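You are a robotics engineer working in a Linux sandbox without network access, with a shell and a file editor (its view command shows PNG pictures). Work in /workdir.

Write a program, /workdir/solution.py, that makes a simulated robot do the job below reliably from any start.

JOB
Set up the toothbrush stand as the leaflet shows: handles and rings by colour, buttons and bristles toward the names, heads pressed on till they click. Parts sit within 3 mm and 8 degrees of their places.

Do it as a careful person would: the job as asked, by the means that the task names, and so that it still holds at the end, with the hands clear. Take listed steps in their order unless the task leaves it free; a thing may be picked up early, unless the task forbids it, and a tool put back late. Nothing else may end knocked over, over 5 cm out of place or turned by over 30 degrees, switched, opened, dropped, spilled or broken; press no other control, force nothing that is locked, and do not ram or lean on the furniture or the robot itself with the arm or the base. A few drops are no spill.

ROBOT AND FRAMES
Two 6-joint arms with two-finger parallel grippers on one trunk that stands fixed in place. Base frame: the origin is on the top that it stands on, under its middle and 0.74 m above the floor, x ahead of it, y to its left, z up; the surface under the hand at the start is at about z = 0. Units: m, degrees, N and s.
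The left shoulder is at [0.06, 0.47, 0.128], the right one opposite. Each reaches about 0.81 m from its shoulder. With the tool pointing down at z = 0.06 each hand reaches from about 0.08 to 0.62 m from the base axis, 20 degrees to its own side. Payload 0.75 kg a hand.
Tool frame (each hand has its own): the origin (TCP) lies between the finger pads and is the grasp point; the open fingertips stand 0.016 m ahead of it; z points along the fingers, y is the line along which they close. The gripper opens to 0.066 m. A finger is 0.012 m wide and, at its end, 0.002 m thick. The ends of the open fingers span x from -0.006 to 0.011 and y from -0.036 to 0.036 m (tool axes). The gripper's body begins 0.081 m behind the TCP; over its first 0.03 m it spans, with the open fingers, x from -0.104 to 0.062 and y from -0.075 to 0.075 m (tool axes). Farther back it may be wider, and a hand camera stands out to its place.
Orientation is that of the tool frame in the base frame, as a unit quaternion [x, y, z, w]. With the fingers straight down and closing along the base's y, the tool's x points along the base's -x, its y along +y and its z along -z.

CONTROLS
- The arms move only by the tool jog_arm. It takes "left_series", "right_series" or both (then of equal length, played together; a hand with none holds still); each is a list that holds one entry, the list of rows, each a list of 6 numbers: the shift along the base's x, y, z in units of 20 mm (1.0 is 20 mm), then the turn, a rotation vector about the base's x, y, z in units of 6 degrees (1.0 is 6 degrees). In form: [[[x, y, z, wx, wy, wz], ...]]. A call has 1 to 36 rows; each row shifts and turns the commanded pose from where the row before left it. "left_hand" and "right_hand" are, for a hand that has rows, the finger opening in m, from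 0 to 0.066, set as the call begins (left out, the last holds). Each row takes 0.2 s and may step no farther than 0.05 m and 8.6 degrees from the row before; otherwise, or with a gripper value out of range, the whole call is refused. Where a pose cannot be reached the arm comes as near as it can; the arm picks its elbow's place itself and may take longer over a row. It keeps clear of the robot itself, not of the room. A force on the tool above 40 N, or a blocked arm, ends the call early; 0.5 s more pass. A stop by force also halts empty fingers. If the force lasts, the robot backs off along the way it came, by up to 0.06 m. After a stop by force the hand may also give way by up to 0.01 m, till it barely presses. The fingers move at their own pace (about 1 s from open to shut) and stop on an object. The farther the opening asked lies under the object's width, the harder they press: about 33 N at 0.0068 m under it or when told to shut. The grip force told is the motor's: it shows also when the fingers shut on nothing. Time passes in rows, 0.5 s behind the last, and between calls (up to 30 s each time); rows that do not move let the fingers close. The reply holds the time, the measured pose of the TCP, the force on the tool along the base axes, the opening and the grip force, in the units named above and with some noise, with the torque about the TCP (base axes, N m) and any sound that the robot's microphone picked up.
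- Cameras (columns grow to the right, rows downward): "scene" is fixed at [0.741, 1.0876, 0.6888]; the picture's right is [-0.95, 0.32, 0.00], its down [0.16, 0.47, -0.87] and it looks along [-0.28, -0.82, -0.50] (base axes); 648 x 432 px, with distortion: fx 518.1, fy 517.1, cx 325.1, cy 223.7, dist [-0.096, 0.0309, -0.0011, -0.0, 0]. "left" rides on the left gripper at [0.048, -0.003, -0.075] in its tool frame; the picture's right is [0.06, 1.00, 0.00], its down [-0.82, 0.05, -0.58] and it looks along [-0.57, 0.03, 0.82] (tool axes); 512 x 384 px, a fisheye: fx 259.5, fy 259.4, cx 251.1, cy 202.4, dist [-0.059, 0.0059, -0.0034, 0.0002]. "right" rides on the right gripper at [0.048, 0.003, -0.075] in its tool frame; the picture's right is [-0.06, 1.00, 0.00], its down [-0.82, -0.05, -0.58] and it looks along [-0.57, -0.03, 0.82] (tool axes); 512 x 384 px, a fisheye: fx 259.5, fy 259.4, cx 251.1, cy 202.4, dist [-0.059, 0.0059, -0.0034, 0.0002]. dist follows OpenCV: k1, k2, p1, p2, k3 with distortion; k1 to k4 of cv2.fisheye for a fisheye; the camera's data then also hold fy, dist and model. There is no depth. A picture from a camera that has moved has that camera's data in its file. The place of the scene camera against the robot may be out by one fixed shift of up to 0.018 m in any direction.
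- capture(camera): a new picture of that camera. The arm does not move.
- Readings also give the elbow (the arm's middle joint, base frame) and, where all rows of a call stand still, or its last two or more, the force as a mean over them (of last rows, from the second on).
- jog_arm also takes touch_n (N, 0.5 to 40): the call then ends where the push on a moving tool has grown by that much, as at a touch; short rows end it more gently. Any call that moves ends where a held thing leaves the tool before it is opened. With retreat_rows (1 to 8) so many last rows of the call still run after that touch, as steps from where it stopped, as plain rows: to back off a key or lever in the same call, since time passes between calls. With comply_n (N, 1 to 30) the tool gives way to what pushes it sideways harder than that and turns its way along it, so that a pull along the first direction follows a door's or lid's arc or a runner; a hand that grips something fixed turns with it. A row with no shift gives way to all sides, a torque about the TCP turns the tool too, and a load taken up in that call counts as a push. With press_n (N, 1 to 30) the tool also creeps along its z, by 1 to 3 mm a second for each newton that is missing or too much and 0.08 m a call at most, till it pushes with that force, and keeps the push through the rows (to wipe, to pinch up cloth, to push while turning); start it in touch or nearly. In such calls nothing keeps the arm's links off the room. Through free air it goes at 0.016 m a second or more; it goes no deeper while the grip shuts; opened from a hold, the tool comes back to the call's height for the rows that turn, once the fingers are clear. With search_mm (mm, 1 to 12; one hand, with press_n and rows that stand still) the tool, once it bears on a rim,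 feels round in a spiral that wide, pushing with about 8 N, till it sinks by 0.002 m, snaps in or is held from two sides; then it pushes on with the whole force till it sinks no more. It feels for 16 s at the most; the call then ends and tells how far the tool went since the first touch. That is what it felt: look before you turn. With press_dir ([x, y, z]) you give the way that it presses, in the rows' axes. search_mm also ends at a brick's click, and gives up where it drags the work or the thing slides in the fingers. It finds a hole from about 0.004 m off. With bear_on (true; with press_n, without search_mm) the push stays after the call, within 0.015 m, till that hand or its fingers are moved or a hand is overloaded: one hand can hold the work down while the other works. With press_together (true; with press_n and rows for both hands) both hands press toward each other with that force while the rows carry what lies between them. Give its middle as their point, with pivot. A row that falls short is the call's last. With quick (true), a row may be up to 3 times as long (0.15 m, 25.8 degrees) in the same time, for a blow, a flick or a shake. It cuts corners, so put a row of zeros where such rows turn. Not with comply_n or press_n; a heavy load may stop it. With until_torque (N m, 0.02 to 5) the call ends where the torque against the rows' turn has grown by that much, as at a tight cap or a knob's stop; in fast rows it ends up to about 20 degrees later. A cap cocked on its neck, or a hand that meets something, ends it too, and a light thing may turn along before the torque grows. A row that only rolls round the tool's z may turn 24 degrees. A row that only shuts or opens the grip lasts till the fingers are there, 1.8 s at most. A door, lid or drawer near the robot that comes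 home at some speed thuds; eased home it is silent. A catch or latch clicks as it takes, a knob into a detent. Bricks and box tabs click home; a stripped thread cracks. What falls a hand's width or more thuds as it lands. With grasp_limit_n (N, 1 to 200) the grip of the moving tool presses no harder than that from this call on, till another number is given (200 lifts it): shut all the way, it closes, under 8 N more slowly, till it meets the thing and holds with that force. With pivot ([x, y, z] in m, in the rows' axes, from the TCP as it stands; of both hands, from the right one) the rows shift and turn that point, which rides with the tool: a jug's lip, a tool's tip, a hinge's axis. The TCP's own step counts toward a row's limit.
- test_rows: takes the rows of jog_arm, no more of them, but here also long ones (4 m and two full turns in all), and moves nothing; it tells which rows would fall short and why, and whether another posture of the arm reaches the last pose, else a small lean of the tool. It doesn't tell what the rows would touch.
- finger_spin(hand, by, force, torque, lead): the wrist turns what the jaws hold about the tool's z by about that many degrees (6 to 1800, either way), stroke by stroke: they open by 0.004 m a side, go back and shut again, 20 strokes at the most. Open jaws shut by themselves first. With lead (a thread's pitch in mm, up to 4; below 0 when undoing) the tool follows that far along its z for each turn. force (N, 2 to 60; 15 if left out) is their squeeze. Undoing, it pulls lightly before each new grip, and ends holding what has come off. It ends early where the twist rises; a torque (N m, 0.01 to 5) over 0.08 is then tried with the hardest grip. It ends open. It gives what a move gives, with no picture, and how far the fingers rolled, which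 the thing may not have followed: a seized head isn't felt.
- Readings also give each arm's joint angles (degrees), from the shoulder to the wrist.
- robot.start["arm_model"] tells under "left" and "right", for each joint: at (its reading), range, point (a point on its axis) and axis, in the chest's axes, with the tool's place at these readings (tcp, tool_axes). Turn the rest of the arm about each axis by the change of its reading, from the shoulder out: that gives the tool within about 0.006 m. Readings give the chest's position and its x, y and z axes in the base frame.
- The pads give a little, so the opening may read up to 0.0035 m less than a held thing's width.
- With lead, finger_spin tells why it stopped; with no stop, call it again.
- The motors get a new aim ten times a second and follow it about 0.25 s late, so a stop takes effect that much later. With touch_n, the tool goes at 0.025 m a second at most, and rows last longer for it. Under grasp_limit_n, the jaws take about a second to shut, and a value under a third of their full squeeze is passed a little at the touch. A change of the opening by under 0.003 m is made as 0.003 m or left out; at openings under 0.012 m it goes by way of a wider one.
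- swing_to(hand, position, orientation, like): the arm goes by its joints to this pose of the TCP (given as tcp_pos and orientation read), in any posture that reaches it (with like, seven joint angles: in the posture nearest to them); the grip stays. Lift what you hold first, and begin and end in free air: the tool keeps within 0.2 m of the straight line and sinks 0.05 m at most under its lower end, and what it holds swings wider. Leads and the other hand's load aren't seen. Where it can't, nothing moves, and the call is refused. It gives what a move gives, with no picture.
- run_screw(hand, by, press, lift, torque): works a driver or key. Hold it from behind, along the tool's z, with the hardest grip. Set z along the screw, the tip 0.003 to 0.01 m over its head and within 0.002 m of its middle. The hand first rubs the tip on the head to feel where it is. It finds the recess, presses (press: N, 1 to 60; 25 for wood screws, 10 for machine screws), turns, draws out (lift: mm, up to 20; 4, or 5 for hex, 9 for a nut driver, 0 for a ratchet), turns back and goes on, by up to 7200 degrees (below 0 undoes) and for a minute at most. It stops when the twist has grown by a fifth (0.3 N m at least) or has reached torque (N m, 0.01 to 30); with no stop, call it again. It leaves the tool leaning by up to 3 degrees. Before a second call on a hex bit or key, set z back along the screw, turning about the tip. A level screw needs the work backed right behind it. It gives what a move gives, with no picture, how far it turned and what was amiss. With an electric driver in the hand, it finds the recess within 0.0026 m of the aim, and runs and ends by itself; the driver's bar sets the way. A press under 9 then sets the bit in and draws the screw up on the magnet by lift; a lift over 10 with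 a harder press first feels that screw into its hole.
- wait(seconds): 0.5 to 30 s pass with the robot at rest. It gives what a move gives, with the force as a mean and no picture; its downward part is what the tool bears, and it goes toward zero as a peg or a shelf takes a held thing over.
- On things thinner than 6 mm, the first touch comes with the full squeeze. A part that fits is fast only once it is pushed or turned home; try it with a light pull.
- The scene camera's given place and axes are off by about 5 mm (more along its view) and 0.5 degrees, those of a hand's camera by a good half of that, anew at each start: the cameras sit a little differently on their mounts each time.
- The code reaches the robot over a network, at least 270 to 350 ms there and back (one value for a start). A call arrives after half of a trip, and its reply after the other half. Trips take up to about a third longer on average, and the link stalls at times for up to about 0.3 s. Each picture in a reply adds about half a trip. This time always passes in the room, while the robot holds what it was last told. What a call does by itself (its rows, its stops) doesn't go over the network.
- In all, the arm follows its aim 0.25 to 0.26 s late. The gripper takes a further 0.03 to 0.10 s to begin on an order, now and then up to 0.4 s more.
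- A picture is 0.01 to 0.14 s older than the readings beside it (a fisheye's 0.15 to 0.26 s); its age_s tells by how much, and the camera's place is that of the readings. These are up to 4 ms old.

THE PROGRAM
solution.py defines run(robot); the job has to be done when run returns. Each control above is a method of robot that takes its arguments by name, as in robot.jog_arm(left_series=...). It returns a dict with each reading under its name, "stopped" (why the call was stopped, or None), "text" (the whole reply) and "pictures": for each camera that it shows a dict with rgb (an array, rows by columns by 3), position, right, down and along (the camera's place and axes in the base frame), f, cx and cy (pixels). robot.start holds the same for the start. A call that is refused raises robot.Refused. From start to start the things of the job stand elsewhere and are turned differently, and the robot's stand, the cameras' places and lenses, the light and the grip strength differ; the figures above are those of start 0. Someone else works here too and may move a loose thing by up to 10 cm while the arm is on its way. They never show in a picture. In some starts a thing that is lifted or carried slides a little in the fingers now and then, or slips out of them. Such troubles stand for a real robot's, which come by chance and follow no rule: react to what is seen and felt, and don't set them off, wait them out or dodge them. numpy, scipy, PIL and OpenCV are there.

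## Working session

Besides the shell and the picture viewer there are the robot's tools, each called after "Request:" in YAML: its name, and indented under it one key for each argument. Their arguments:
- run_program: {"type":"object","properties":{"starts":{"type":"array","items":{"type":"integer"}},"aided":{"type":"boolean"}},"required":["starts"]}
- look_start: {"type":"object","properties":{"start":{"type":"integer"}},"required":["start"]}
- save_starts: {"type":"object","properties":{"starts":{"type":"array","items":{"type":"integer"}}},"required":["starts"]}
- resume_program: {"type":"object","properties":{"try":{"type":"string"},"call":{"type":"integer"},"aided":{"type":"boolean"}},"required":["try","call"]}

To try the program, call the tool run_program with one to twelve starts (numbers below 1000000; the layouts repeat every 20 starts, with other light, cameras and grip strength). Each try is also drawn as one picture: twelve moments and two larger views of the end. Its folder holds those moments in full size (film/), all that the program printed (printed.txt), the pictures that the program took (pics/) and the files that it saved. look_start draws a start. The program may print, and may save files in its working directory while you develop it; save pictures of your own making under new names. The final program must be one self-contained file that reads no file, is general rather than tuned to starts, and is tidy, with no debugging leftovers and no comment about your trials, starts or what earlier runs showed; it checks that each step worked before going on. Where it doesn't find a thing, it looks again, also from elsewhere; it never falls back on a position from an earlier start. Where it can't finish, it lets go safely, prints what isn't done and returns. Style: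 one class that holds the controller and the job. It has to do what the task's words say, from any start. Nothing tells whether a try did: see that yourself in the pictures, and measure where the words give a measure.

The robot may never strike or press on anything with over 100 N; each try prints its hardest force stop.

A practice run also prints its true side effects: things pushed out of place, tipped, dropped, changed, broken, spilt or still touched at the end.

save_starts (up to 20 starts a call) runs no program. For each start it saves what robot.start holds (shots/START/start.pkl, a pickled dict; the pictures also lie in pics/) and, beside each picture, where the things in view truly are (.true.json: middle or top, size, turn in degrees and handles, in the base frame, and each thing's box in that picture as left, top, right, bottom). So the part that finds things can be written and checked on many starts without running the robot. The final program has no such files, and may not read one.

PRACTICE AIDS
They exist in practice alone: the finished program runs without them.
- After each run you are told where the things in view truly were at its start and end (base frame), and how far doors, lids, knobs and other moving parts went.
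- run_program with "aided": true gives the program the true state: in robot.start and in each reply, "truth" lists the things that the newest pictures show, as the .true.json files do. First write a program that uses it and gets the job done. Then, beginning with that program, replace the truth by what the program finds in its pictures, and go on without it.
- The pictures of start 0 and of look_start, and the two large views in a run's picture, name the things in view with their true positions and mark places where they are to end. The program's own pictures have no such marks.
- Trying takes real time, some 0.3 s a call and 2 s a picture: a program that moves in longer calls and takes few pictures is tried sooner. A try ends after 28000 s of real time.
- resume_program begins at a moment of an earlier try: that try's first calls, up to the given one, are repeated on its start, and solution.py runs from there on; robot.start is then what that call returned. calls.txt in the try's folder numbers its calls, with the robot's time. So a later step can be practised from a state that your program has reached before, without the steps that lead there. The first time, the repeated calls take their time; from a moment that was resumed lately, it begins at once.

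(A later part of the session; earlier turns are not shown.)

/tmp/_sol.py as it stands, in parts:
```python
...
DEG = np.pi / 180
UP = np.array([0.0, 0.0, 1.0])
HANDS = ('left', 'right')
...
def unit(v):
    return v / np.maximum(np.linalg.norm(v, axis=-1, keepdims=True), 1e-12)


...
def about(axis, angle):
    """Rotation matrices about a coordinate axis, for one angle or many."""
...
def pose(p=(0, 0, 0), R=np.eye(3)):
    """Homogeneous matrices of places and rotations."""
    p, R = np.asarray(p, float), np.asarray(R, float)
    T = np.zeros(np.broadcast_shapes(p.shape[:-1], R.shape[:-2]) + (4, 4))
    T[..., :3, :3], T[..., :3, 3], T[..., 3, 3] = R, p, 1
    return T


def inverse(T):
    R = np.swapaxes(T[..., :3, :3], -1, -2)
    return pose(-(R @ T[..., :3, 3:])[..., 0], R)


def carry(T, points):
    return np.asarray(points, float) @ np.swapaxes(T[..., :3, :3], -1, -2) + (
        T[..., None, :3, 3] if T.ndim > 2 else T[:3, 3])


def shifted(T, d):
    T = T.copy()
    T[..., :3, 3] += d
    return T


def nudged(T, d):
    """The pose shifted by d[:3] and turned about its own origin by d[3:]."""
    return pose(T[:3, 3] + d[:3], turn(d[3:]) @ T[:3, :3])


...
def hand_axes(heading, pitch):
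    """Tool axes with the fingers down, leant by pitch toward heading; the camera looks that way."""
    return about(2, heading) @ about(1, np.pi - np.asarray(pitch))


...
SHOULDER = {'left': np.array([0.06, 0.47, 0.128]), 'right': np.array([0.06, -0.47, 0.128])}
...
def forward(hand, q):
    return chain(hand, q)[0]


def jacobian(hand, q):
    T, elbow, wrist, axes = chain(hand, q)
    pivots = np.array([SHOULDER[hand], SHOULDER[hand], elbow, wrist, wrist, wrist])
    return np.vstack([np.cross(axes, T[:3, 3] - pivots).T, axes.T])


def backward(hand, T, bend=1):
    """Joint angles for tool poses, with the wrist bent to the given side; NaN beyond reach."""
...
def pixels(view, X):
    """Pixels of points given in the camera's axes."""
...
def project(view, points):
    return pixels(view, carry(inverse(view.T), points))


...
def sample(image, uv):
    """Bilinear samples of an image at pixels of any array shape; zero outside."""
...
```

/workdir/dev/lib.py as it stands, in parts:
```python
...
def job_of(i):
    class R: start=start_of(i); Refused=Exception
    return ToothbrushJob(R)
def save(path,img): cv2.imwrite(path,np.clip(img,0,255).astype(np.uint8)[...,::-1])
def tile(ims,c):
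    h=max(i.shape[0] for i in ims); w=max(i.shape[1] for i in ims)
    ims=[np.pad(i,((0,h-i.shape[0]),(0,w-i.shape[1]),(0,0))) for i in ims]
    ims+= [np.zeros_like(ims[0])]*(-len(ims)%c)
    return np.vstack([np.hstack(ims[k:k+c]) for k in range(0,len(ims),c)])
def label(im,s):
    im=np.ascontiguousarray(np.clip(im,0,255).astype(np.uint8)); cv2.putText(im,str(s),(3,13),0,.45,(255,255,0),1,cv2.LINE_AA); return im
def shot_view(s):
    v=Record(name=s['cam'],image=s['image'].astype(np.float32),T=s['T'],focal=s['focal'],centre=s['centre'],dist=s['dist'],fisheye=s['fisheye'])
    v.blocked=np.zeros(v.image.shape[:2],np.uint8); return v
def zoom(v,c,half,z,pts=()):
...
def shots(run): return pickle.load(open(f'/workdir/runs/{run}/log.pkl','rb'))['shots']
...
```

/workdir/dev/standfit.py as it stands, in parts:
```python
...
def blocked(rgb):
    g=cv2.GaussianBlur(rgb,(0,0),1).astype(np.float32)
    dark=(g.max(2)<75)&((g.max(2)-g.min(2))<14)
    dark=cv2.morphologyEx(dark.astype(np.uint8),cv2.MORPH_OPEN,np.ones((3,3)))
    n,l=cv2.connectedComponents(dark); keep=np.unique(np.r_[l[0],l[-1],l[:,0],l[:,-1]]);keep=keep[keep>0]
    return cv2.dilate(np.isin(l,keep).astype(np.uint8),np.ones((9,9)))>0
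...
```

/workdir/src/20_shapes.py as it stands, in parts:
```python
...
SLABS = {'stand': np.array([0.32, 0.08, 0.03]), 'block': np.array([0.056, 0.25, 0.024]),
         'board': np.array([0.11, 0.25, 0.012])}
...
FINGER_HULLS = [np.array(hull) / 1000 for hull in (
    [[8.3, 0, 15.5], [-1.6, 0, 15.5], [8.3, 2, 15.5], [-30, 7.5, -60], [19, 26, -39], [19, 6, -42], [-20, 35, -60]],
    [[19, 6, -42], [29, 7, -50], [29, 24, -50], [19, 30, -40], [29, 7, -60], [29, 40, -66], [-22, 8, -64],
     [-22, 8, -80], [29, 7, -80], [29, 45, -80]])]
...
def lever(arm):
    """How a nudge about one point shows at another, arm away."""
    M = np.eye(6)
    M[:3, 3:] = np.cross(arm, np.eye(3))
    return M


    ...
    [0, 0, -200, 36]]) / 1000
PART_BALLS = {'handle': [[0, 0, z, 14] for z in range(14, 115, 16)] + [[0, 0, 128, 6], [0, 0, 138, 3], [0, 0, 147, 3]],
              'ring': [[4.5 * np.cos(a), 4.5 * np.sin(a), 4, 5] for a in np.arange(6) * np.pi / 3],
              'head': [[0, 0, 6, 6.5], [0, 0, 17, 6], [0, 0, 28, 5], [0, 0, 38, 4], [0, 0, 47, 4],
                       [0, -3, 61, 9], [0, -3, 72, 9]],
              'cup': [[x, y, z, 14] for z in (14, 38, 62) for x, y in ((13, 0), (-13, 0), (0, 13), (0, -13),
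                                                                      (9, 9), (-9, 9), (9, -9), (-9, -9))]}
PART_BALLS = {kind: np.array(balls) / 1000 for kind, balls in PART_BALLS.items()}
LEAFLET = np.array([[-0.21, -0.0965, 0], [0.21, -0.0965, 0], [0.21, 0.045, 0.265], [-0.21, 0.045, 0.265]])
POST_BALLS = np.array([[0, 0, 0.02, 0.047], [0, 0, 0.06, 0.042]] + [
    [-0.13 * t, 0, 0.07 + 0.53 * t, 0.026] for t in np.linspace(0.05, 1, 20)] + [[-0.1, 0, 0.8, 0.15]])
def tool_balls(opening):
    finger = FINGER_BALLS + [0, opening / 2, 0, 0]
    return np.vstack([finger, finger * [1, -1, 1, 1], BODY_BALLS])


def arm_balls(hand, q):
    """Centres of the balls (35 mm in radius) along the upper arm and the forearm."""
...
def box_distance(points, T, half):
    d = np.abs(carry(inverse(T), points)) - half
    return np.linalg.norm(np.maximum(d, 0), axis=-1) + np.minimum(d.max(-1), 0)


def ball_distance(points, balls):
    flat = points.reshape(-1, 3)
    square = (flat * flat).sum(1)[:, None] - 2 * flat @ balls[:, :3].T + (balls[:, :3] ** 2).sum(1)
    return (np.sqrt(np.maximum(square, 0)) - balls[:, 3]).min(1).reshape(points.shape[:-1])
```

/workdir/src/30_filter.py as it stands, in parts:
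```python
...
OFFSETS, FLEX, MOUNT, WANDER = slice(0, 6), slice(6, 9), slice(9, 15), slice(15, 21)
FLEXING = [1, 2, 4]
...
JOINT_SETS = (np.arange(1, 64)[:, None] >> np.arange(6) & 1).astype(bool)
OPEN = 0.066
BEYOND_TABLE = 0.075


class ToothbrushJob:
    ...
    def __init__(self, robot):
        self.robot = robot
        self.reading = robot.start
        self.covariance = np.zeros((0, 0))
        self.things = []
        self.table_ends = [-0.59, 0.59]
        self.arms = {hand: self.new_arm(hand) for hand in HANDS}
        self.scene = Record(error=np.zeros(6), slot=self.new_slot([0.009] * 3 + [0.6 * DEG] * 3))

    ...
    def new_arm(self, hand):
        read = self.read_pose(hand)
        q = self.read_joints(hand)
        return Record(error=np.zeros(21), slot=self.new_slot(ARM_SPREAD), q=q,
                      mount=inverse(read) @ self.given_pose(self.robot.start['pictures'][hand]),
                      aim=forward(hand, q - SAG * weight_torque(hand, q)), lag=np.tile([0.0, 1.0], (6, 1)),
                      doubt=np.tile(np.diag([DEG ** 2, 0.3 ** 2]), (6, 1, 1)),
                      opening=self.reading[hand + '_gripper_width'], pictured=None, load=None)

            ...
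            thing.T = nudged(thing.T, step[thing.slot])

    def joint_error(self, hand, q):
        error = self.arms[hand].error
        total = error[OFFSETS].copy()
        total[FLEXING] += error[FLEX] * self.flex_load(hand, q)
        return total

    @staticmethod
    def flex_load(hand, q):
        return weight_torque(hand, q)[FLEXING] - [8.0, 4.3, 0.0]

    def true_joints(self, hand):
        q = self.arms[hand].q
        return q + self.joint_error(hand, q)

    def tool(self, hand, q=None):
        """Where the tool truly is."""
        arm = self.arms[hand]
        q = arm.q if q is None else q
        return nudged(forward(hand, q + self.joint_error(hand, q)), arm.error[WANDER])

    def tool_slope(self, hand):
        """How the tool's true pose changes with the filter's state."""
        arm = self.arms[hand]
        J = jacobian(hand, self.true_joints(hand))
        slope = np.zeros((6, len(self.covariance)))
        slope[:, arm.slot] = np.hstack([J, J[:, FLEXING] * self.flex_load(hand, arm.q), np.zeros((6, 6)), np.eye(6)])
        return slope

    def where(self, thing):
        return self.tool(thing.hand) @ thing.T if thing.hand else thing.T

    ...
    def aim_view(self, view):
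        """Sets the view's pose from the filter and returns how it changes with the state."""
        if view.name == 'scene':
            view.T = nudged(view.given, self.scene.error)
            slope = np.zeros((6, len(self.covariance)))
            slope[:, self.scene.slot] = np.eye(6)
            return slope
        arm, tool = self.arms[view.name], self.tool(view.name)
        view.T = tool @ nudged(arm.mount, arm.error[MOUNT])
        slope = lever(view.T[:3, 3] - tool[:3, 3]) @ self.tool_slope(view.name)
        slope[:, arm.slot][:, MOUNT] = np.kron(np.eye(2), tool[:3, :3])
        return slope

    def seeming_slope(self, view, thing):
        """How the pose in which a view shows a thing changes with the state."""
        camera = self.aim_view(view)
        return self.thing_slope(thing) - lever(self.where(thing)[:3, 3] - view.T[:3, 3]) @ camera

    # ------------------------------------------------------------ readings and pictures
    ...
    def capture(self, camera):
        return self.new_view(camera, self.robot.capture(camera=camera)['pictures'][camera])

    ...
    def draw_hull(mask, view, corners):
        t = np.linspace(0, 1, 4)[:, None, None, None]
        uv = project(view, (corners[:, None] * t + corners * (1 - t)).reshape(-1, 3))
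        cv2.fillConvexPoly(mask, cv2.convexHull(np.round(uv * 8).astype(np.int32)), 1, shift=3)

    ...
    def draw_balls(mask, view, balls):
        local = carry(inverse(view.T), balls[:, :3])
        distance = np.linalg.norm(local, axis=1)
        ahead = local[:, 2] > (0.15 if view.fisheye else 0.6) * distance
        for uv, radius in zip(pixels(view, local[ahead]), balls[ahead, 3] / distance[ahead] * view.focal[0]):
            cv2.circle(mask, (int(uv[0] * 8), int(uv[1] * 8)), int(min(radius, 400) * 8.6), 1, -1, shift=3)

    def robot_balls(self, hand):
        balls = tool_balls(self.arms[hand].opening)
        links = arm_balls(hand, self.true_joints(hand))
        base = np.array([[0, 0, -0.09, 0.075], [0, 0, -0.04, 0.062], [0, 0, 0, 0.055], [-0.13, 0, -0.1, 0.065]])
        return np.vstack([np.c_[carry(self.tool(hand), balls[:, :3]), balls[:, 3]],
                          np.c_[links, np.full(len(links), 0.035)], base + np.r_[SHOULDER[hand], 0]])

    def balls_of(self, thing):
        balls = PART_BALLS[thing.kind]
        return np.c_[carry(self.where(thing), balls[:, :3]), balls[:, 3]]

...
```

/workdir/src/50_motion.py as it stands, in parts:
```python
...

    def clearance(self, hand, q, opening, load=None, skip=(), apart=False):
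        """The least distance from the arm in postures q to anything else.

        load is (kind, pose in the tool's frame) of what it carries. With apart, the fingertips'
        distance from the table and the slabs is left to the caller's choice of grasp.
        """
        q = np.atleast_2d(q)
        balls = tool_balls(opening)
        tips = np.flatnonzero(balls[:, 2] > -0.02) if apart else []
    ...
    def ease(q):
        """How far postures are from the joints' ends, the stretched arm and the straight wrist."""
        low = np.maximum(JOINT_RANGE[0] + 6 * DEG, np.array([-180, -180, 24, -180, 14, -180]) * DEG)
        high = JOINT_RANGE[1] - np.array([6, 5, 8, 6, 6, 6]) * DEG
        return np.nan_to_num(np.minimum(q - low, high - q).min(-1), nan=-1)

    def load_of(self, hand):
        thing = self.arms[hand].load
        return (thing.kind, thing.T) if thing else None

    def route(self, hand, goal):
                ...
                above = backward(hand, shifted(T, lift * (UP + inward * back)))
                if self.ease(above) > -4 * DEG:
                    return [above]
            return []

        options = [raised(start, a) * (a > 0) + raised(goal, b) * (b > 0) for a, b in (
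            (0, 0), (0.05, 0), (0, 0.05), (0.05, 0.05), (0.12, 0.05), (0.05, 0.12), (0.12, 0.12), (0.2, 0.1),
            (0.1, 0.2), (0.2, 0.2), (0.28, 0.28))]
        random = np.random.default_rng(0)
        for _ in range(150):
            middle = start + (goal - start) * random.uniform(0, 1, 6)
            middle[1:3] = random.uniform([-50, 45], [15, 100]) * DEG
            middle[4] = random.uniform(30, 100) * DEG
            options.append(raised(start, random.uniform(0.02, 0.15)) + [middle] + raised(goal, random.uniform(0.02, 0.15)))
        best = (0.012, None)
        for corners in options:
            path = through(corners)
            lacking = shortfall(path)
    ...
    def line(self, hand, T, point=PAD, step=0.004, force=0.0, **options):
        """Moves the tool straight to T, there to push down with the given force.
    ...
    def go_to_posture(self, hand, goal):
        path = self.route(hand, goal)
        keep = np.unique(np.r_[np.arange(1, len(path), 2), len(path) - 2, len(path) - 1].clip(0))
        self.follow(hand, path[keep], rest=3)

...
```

View /tmp/m.png

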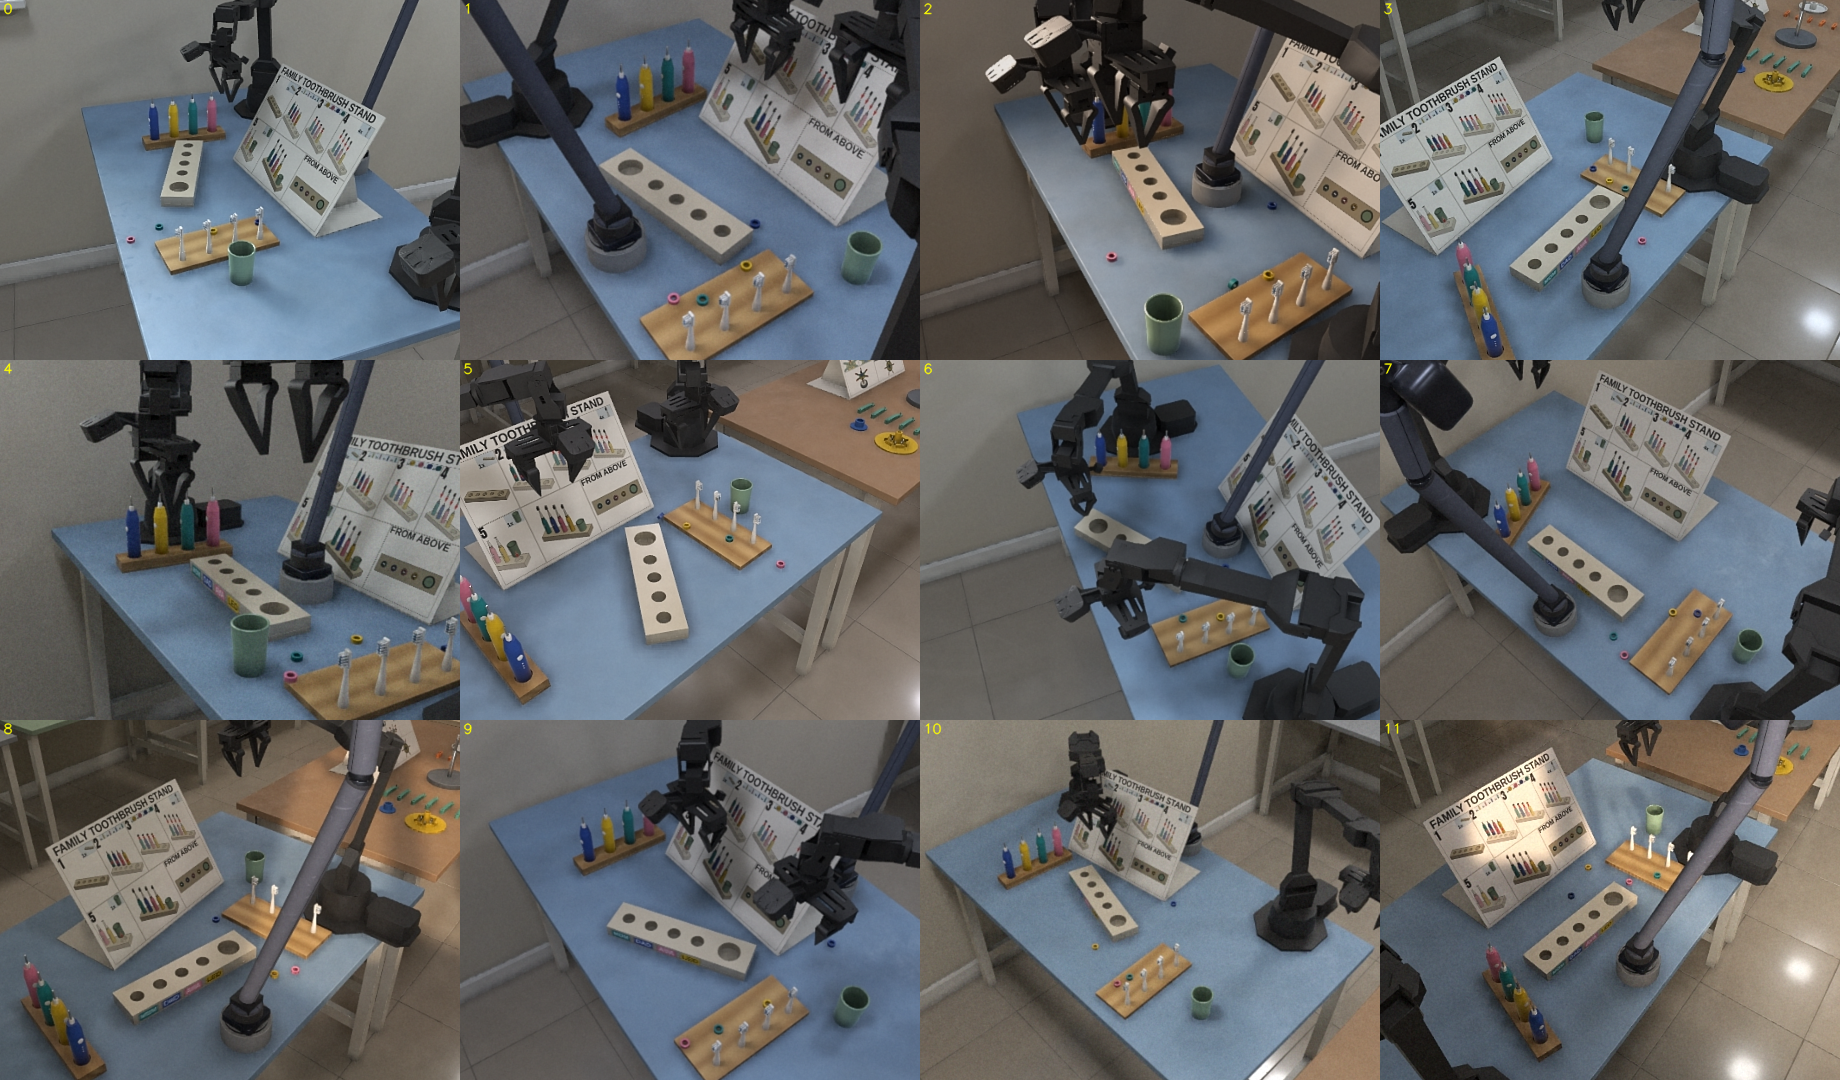

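View /tmp/m2.png

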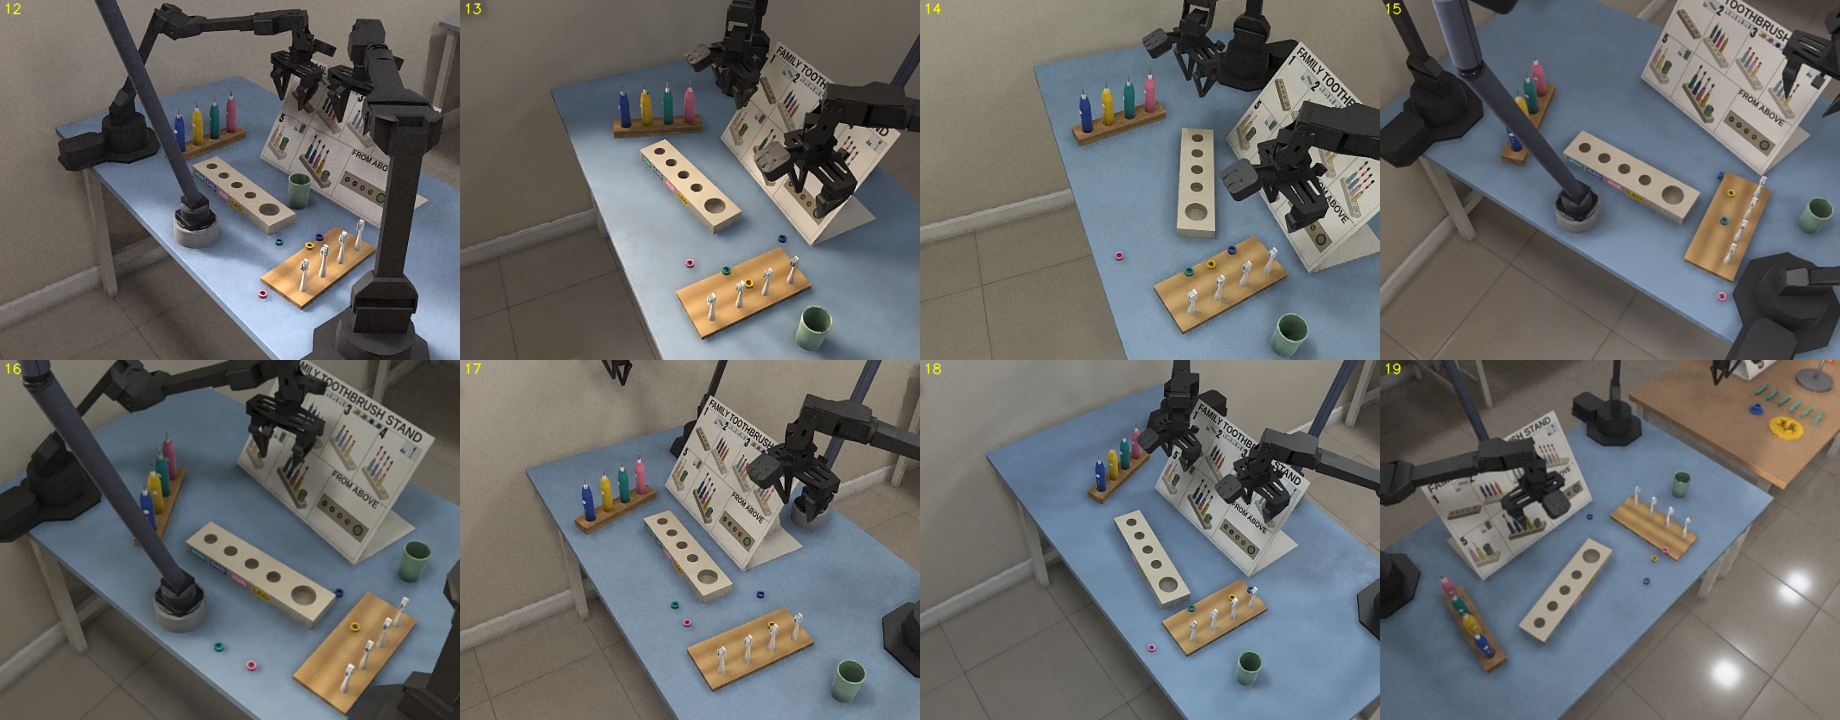

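```bash
cd /workdir && cat > /tmp/a.py <<'E'
exec(open('/workdir/dev/lib.py').read())
S=shots('013_start8'); idx=[k for k,s in enumerate(S) if s['tag'] in('at','lifted','over','deep')]
save('/tmp/m.png',tile([label(zoom(shot_view(S[k]),(256,210),(160,170),1.5),f"{k} {S[k]['tag']}") for k in idx],4))
E
python3 /tmp/a.py
```

```text
(no output)
```

View /tmp/m.png

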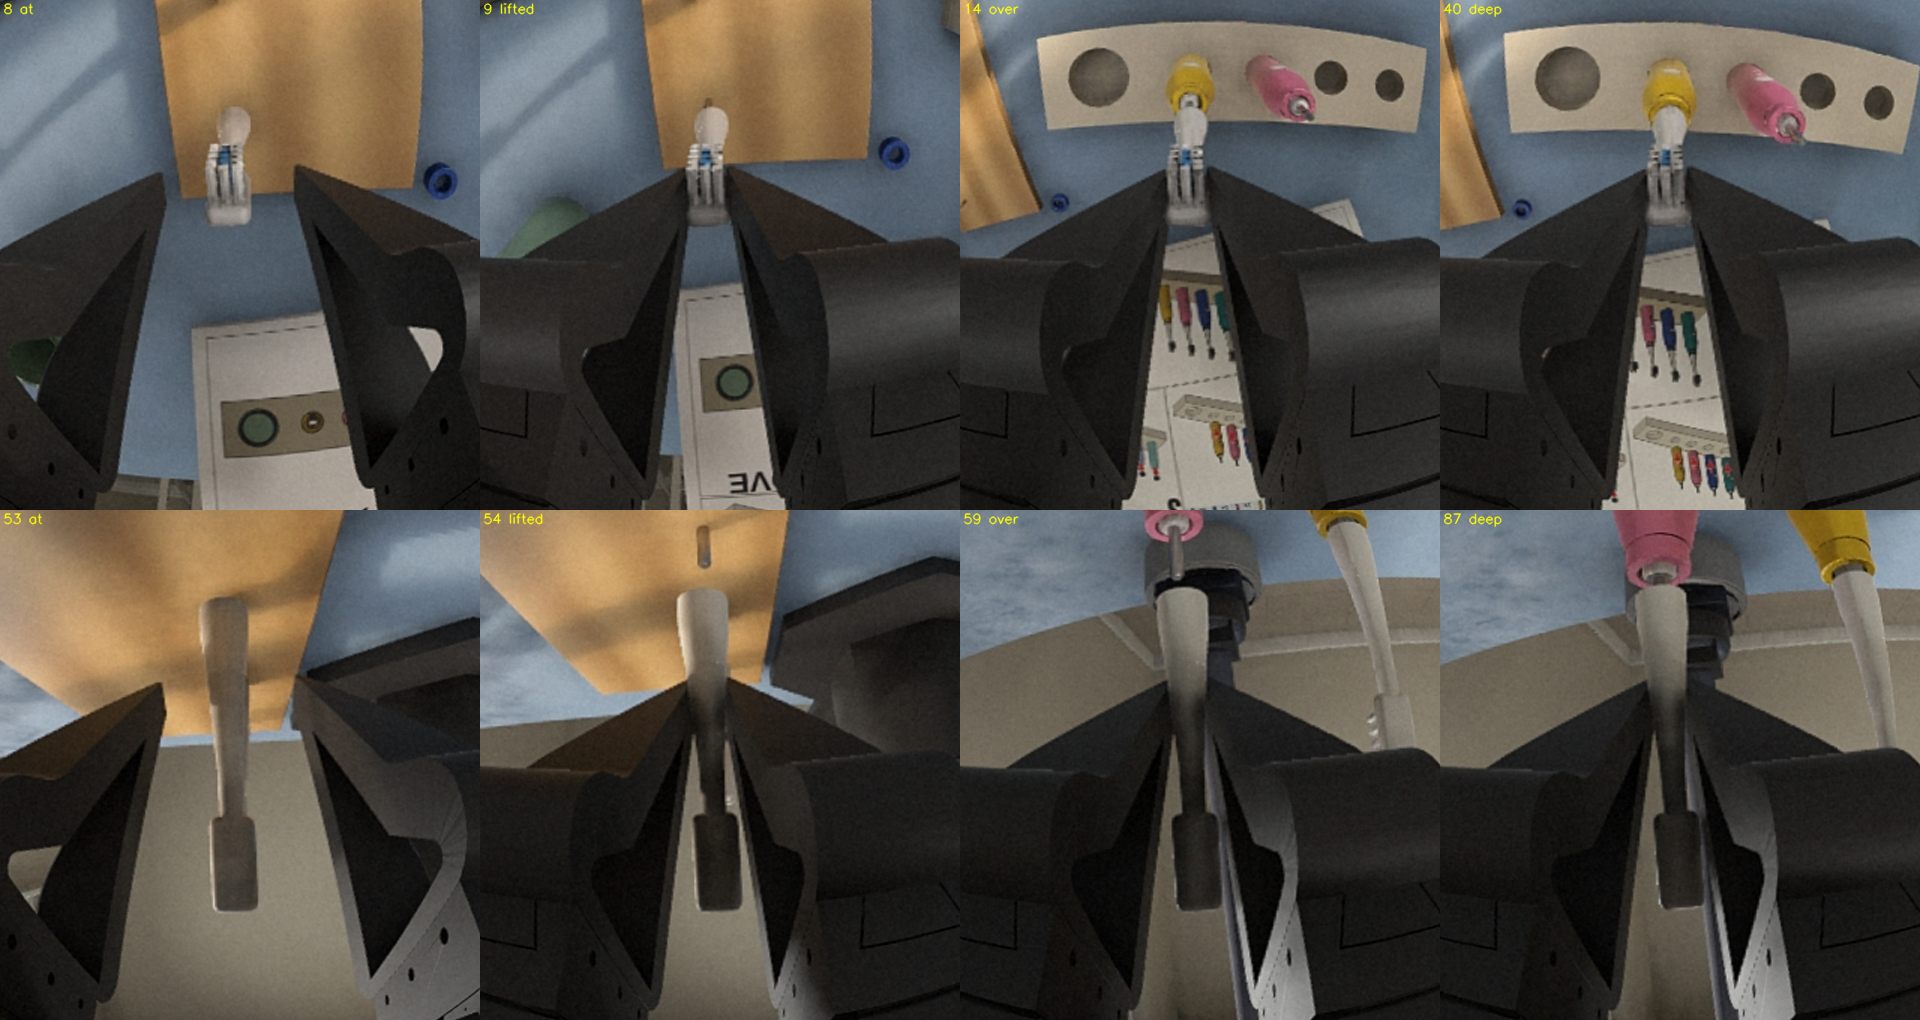

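```bash
cd /workdir && python3 - <<'E'
p='src/30_filter.py'; s=open(p).read()
s=s.replace('''    def tool_slope(self, hand):
        """How the tool's true pose changes with the filter's state."""
        arm = self.arms[hand]
        J = jacobian(hand, self.true_joints(hand))
        slope = np.zeros((6, len(self.covariance)))
        slope[:, arm.slot] = np.hstack([J, J[:, FLEXING] * self.flex_load(hand, arm.q), np.zeros((6, 6)), np.eye(6)])
''','''    def tool_slope(self, hand, q=None):
        """How the tool's true pose changes with the filter's state."""
        arm = self.arms[hand]
        q = arm.q if q is None else q
        J = jacobian(hand, self.true_joints(hand, q))
        slope = np.zeros((6, len(self.covariance)))
        slope[:, arm.slot] = np.hstack([J, J[:, FLEXING] * self.flex_load(hand, q), np.zeros((6, 6)), np.eye(6)])
''')
s=s.replace('''    def true_joints(self, hand):
        q = self.arms[hand].q
        return q + self.joint_error(hand, q)

    def tool(self, hand, q=None):
        """Where the tool truly is."""
        arm = self.arms[hand]
        q = arm.q if q is None else q
        return nudged(forward(hand, q + self.joint_error(hand, q)), arm.error[WANDER])
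''','''    def true_joints(self, hand, q=None):
        q = self.arms[hand].q if q is None else q
        return q + self.joint_error(hand, q)

    def tool(self, hand, q=None):
        """Where the tool truly is, now or at the joint readings q."""
        return nudged(forward(hand, self.true_joints(hand, q)), self.arms[hand].error[WANDER])
''')
s=s.replace('''        arm, tool = self.arms[view.name], self.tool(view.name)
        view.T = tool @ nudged(arm.mount, arm.error[MOUNT])
        slope = lever(view.T[:3, 3] - tool[:3, 3]) @ self.tool_slope(view.name)
''','''        arm, q = self.arms[view.name], view.stances[view.name][0]
        tool = self.tool(view.name, q)
        view.T = tool @ self.mount(view.name)
        slope = lever(view.T[:3, 3] - tool[:3, 3]) @ self.tool_slope(view.name, q)
''')
s=s.replace('''    def where(self, thing):''','''    def mount(self, hand):
        """The camera's pose in the tool's frame."""
        return nudged(self.arms[hand].mount, self.arms[hand].error[MOUNT])

    def where(self, thing):''')
a=s.index("        self.aim_view(view)\n        view.blocked = self.robot_mask(view)\n        return view"); b=s.index("    @staticmethod\n    def draw_hull")
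s=s[:a]+'''            arm.view = view
        view.stances = {hand: (arm.q, arm.opening) for hand, arm in self.arms.items()}
        self.aim_view(view)
        view.blocked = self.robot_mask(view)
        return view

    def hand_mask(self, view, opening):
        """Pixels of a hand's camera that show its fingers or nothing."""
        rim = (cv2.blur(view.image.max(2), (5, 5)) < 12).astype(np.uint8)
        labels = cv2.connectedComponents(rim)[1]
        mask = rim * np.isin(labels, labels[[0, 0, -1, -1], [0, -1, 0, -1]])
        tool = view.T @ inverse(self.mount(view.name))
        for hull in FINGER_HULLS:
            for side in (-1, 1):
                self.draw_hull(mask, view, carry(tool, (hull + [0, opening / 2, 0]) * [1, side, 1]))
        return mask

    def robot_mask(self, view):
        """Pixels that show the robot or nothing."""
        mask = np.zeros(view.image.shape[:2], np.uint8)
        self.draw_balls(mask, view, POST_BALLS)
        for hand, (q, opening) in view.stances.items():
            if hand == view.name:
                mask |= self.hand_mask(view, opening)
            self.draw_balls(mask, view, self.robot_balls(hand, q, opening)[-9 if hand == view.name else 0:])
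        mask[:2] = mask[-2:] = mask[:, :2] = mask[:, -2:] = 1
        return cv2.dilate(mask, np.ones((5, 5), np.uint8))

'''+s[b:]
a=s.index("    def robot_balls(self"); b=s.index("    def balls_of")
s=s[:a]+'''    def robot_balls(self, hand, q, opening):
        """The gripper, the forearm, the upper arm and the base of an arm, at the joint readings q."""
        balls = tool_balls(opening)
        links = arm_balls(hand, self.true_joints(hand, q))[::-1]
        return np.vstack([np.c_[carry(self.tool(hand, q), balls[:, :3]), balls[:, 3]],
                          np.c_[links, np.full(len(links), 0.035)], BASE_BALLS + np.r_[SHOULDER[hand], 0]])

'''+s[b:]
s=s.replace("        self.table_ends = [-0.59, 0.59]\n","        self.table = np.array([[-0.35, -0.59], [0.75, 0.59]])\n        self.ceiling = UNSEEN_HEIGHT\n        self.random = np.random.default_rng(0)\n")
s=s.replace("BEYOND_TABLE = 0.075\n","BEYOND_TABLE = 0.075\nUNSEEN_HEIGHT = 0.275\n")
s=s.replace("pictured=None, load=None)","pictured=None, view=None, load=None)")
open(p,'w').write(s)

p='src/20_shapes.py'; s=open(p).read()
s=s.replace("PART_BALLS = {'handle'","BASE_BALLS = np.array([[0, 0, -90, 75], [0, 0, -40, 62], [0, 0, 0, 55], [-130, 0, -100, 65]]) / 1000\nPART_BALLS = {'handle'",1)
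open(p,'w').write(s)

p='src/50_motion.py'; s=open(p).read()
a=s.index("    def clearance(self"); b=s.index("    @staticmethod\n    def ease")
s=s[:a]+'''    def distances(self, hand, points, skip=()):
        """How far points are from the slabs, and from all else that stands on the table."""
        other = HANDS[hand == 'left']
        balls = [POST_BALLS, self.robot_balls(other, self.arms[other].q, self.arms[other].opening) + [0, 0, 0, 0.01]]
        slabs = rest = np.ones(points.shape[:-1])
        for thing in self.things:
            if any(thing is skipped for skipped in skip) or thing.hand == hand:
                continue
            if thing.kind in SLABS:
                slabs = np.minimum(slabs, box_distance(points, thing.T, SLABS[thing.kind] * [0.5, 0.5, 1]))
            elif thing.kind == 'leaflet':
                board = pose(LEAFLET.mean(0), about(0, np.arctan2(0.265, 0.1415)))
                rest = np.minimum(rest, box_distance(points, thing.T @ board, [0.215, 0.155, 0.008]))
                slabs = np.minimum(slabs, box_distance(points, thing.T, [0.21, 0.097, 0.003]))
            else:
                balls.append(self.balls_of(thing))
        return slabs, np.minimum(rest, ball_distance(points, np.vstack(balls)))

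    def clearance(self, hand, q, opening, load=None, skip=(), grasping=False):
        """The least distance from the arm in postures q to anything else.

        load is (kind, pose in the tool's frame) of what it carries. When grasping, the fingertips
        may come closer to the table and the slabs.
        """
        q = np.atleast_2d(q)
        balls = tool_balls(opening)
        tips = np.flatnonzero(balls[:, 2] > -0.02) if grasping else []
        if load:
            balls = np.vstack([balls, np.c_[carry(load[1], PART_BALLS[load[0]][:, :3]), PART_BALLS[load[0]][:, 3]]])
        tool, links = carry(forward(hand, q), balls[:, :3]), arm_balls(hand, q)
        points = np.concatenate([tool, links], 1)
        radii = np.r_[balls[:, 3], np.full(links.shape[1], 0.035)]
        from_base = np.linalg.norm(points[..., :2] - SHOULDER[hand][:2], axis=-1)
        slabs, rest = self.distances(hand, points, skip)
        ground = np.minimum(slabs, points[..., 2] - self.ceiling * (from_base > 0.15))
        ground[:, tips] += 0.006
        ends = np.minimum(points[..., 1] - self.table[0, 1], self.table[1, 1] - points[..., 1]) + BEYOND_TABLE
        room = np.min([ground, rest, ends], 0)
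        upper_arm = np.linalg.norm(tool[:, :, None] - links[:, None, :5], axis=-1).min(-1) - 0.035
        plate = np.hypot(np.maximum(from_base[:, :len(balls)] - 0.105, 0), np.maximum(tool[..., 2] - 0.012, 0))
        base = ball_distance(tool - SHOULDER[hand], BASE_BALLS)
        room[:, :len(balls)] = np.min([room[:, :len(balls)], upper_arm, plate, base], 0)
        return np.nan_to_num((room - radii).min(1), nan=-1)

'''+s[b:]
s=s.replace("        random = np.random.default_rng(0)\n","        random = self.random\n")
open(p,'w').write(s)
E
cat > src/55_looking.py <<'E'

    # ------------------------------------------------------------ choosing where to look from

    def sight(self, hand, cameras, points, skip=()):
        """Which of the points the hand's camera would see from each of these poses."""
        view = self.arms[hand].view
        self.aim_view(view)
        mask, load = self.hand_mask(view, self.arms[hand].opening), self.load_of(hand)
        if load:
            balls = PART_BALLS[load[0]]
            self.draw_balls(mask, view, np.c_[carry(view.T @ inverse(self.mount(hand)) @ load[1], balls[:, :3]), balls[:, 3]])
        clear = cv2.erode(1 - mask.astype(np.float32), np.ones((25, 25)), borderValue=0)
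        seen = sample(clear, pixels(view, carry(inverse(cameras), points))) > 0.5
        i, j = np.nonzero(seen)
        toward = cameras[i, :3, 3] - points[j]
        far, gone = np.linalg.norm(toward, axis=1), np.full(len(i), 0.004)
        for _ in range(12 if len(i) else 0):
            room = np.minimum(*self.distances(hand, points[j] + toward * (gone / far)[:, None], skip))
            seen[i, j] &= room > 0
            gone = np.minimum(gone + np.maximum(room, 0.006), far)
        return seen

    def viewpoint(self, hand, points, span, near, views=(), skip=()):
        """A posture close to near from which the camera sees the points well, and otherwise than in views."""
        n, random, mount = 3000, self.random, self.mount(hand)
        R = hand_axes(random.uniform(-np.pi, np.pi, n), random.uniform(-20, 55, n) * DEG)
        ray = unit(np.c_[random.uniform(-0.35, 0.35, n), random.uniform(-0.5, -0.15, n), np.ones(n)]) @ mount[:3, :3].T
        reach = mount[:3, 3] + ray * random.uniform(*span, (n, 1))
        tools = pose(points[random.integers(len(points), size=n)] - np.einsum('nij,nj->ni', R, reach), R)
        q = backward(hand, tools)
        apart = np.linalg.norm((q - near) * [1, 1, 1, 0.6, 0.6, 0.3], axis=1)
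        order = np.flatnonzero(self.ease(q) > 0)
        order = order[np.argsort(apart[order] * random.uniform(0.2, 1, len(order)))][:250]
        order = order[self.clearance(hand, q[order], self.arms[hand].opening, self.load_of(hand)) > 0.025][:60]
        if not len(order):
            return None
        cameras = tools[order] @ mount
        toward = cameras[:, None, :3, 3] - points
        worth = self.sight(hand, cameras, points, skip) / (0.1 + np.linalg.norm(toward, axis=-1))
        for view in views:
            shown = sample(1 - view.blocked.astype(np.float32), project(view, points)) > 0.5
            alike = np.maximum((unit(toward) * unit(view.T[:3, 3] - points)).sum(-1), 0) ** 3
            worth = worth * (1 - 0.8 * shown * alike)
        worth = worth.sum(1) * np.exp(-0.35 * apart[order])
        return q[order[worth.argmax()]] if worth.max() > 0 else None

    def look(self, hand, points, span, near=None, views=(), skip=()):
        """Goes to a good viewpoint and takes a picture; None where there is none."""
        q = self.viewpoint(hand, points, span, self.true_joints(hand) if near is None else near, views, skip)
        if q is None:
            return None
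        self.go_to_posture(hand, q)
        return self.capture(hand)

    def park(self, hand):
        if np.abs(self.true_joints(hand) - PARKED).max() > 5 * DEG:
            self.go_to_posture(hand, PARKED)

    def rise(self, hand, height):
        """Lifts the tool straight up to this height, as far as it reaches."""
        tool = self.tool(hand)
        for z in np.arange(height, tool[2, 3], -0.01):
            T = shifted(tool, (z - tool[2, 3]) * UP)
            if self.ease(backward(hand, T)) > -4 * DEG:
                return self.line(hand, T, step=0.02)

    def table_points(self, spacing, margin=0.03):
        x, y = (np.arange(low + margin, high - margin, spacing) for low, high in self.table.T)
        return np.stack(np.meshgrid(x, y, [0.015]), -1).reshape(-1, 3)
E
sed -i 's/^OPEN = 0.066$/OPEN = 0.066\nPARKED = np.array([0, -25, 75, 0, 100, 0]) * DEG/' src/30_filter.py
cat > /tmp/a.py <<'E'
exec(open('/workdir/dev/lib.py').read())
print(forward('left',PARKED), arm_balls('left',PARKED))
for i in range(20):
    job=job_of(i); out=[]
    for h in HANDS:
        T=job.tool(h); zs=[z for z in np.arange(.36,T[2,3],-.01) if job.ease(backward(h,shifted(T,(z-T[2,3])*UP)))>-4*DEG]
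        out+=[T[:3,3].round(2),round(zs[0],2) if zs else None]
    print(i,*out)
E
python3 /tmp/a.py
```

```text
[[-0.866   0.      0.5     0.3169]
 [ 0.      1.      0.      0.47  ]
 [-0.5     0.     -0.866   0.4449]
 [ 0.      0.      0.      1.    ]] [[ 0.0177  0.47    0.2186]
 [-0.0034  0.47    0.2639]
 [-0.0245  0.47    0.3093]
 [-0.0457  0.47    0.3546]
 [-0.0668  0.47    0.3999]
 [-0.0128  0.47    0.4251]
 [ 0.0255  0.47    0.4572]
 [ 0.0638  0.47    0.4893]
 [ 0.1021  0.47    0.5215]
 [ 0.1404  0.47    0.5536]
 [ 0.1787  0.47    0.5858]]
0 [0.31 0.74 0.21] 0.36 [ 0.33 -0.13  0.22] 0.33
1 [0.34 0.08 0.22] 0.28 [ 0.29 -0.2   0.3 ] 0.36
2 [0.28 0.21 0.31] 0.36 [ 0.29 -0.    0.21] 0.22
3 [0.39 0.47 0.2 ] 0.36 [ 0.31 -0.48  0.34] 0.36
4 [0.29 0.31 0.34] 0.36 [ 0.29 -0.01  0.21] 0.24
5 [0.35 0.22 0.22] 0.36 [ 0.34 -0.11  0.24] 0.31
6 [0.35 0.24 0.22] 0.36 [ 0.34 -0.09  0.22] 0.29
7 [0.39 0.47 0.24] 0.36 [ 0.37 -0.39  0.25] 0.36
8 [0.39 0.47 0.2 ] 0.36 [ 0.33 -0.42  0.33] 0.36
9 [0.32 0.16 0.22] 0.35 [ 0.33 -0.13  0.22] 0.33
10 [0.19 0.7  0.28] 0.36 [ 0.35 -0.04  0.21] 0.22
11 [0.4  0.47 0.27] 0.36 [ 0.27 -0.4   0.27] 0.36
12 [0.34 0.08 0.22] 0.28 [ 0.32 -0.16  0.26] 0.35
13 [0.36 0.21 0.22] 0.35 [ 0.32 -0.13  0.22] 0.33
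14 [0.37 0.19 0.22] 0.34 [ 0.37 -0.19  0.22] 0.34
15 [0.39 0.47 0.2 ] 0.36 [ 0.26 -0.33  0.34] 0.36
16 [ 0.29 -0.    0.21] None [ 0.34 -0.49  0.29] 0.36
17 [0.29 0.21 0.29] 0.36 [ 0.29 -0.6   0.26] 0.36
18 [0.32 0.15 0.27] 0.34 [ 0.33 -0.12  0.22] 0.33
19 [0.31 0.74 0.21] 0.36 [ 0.34 -0.1   0.22] 0.3
```

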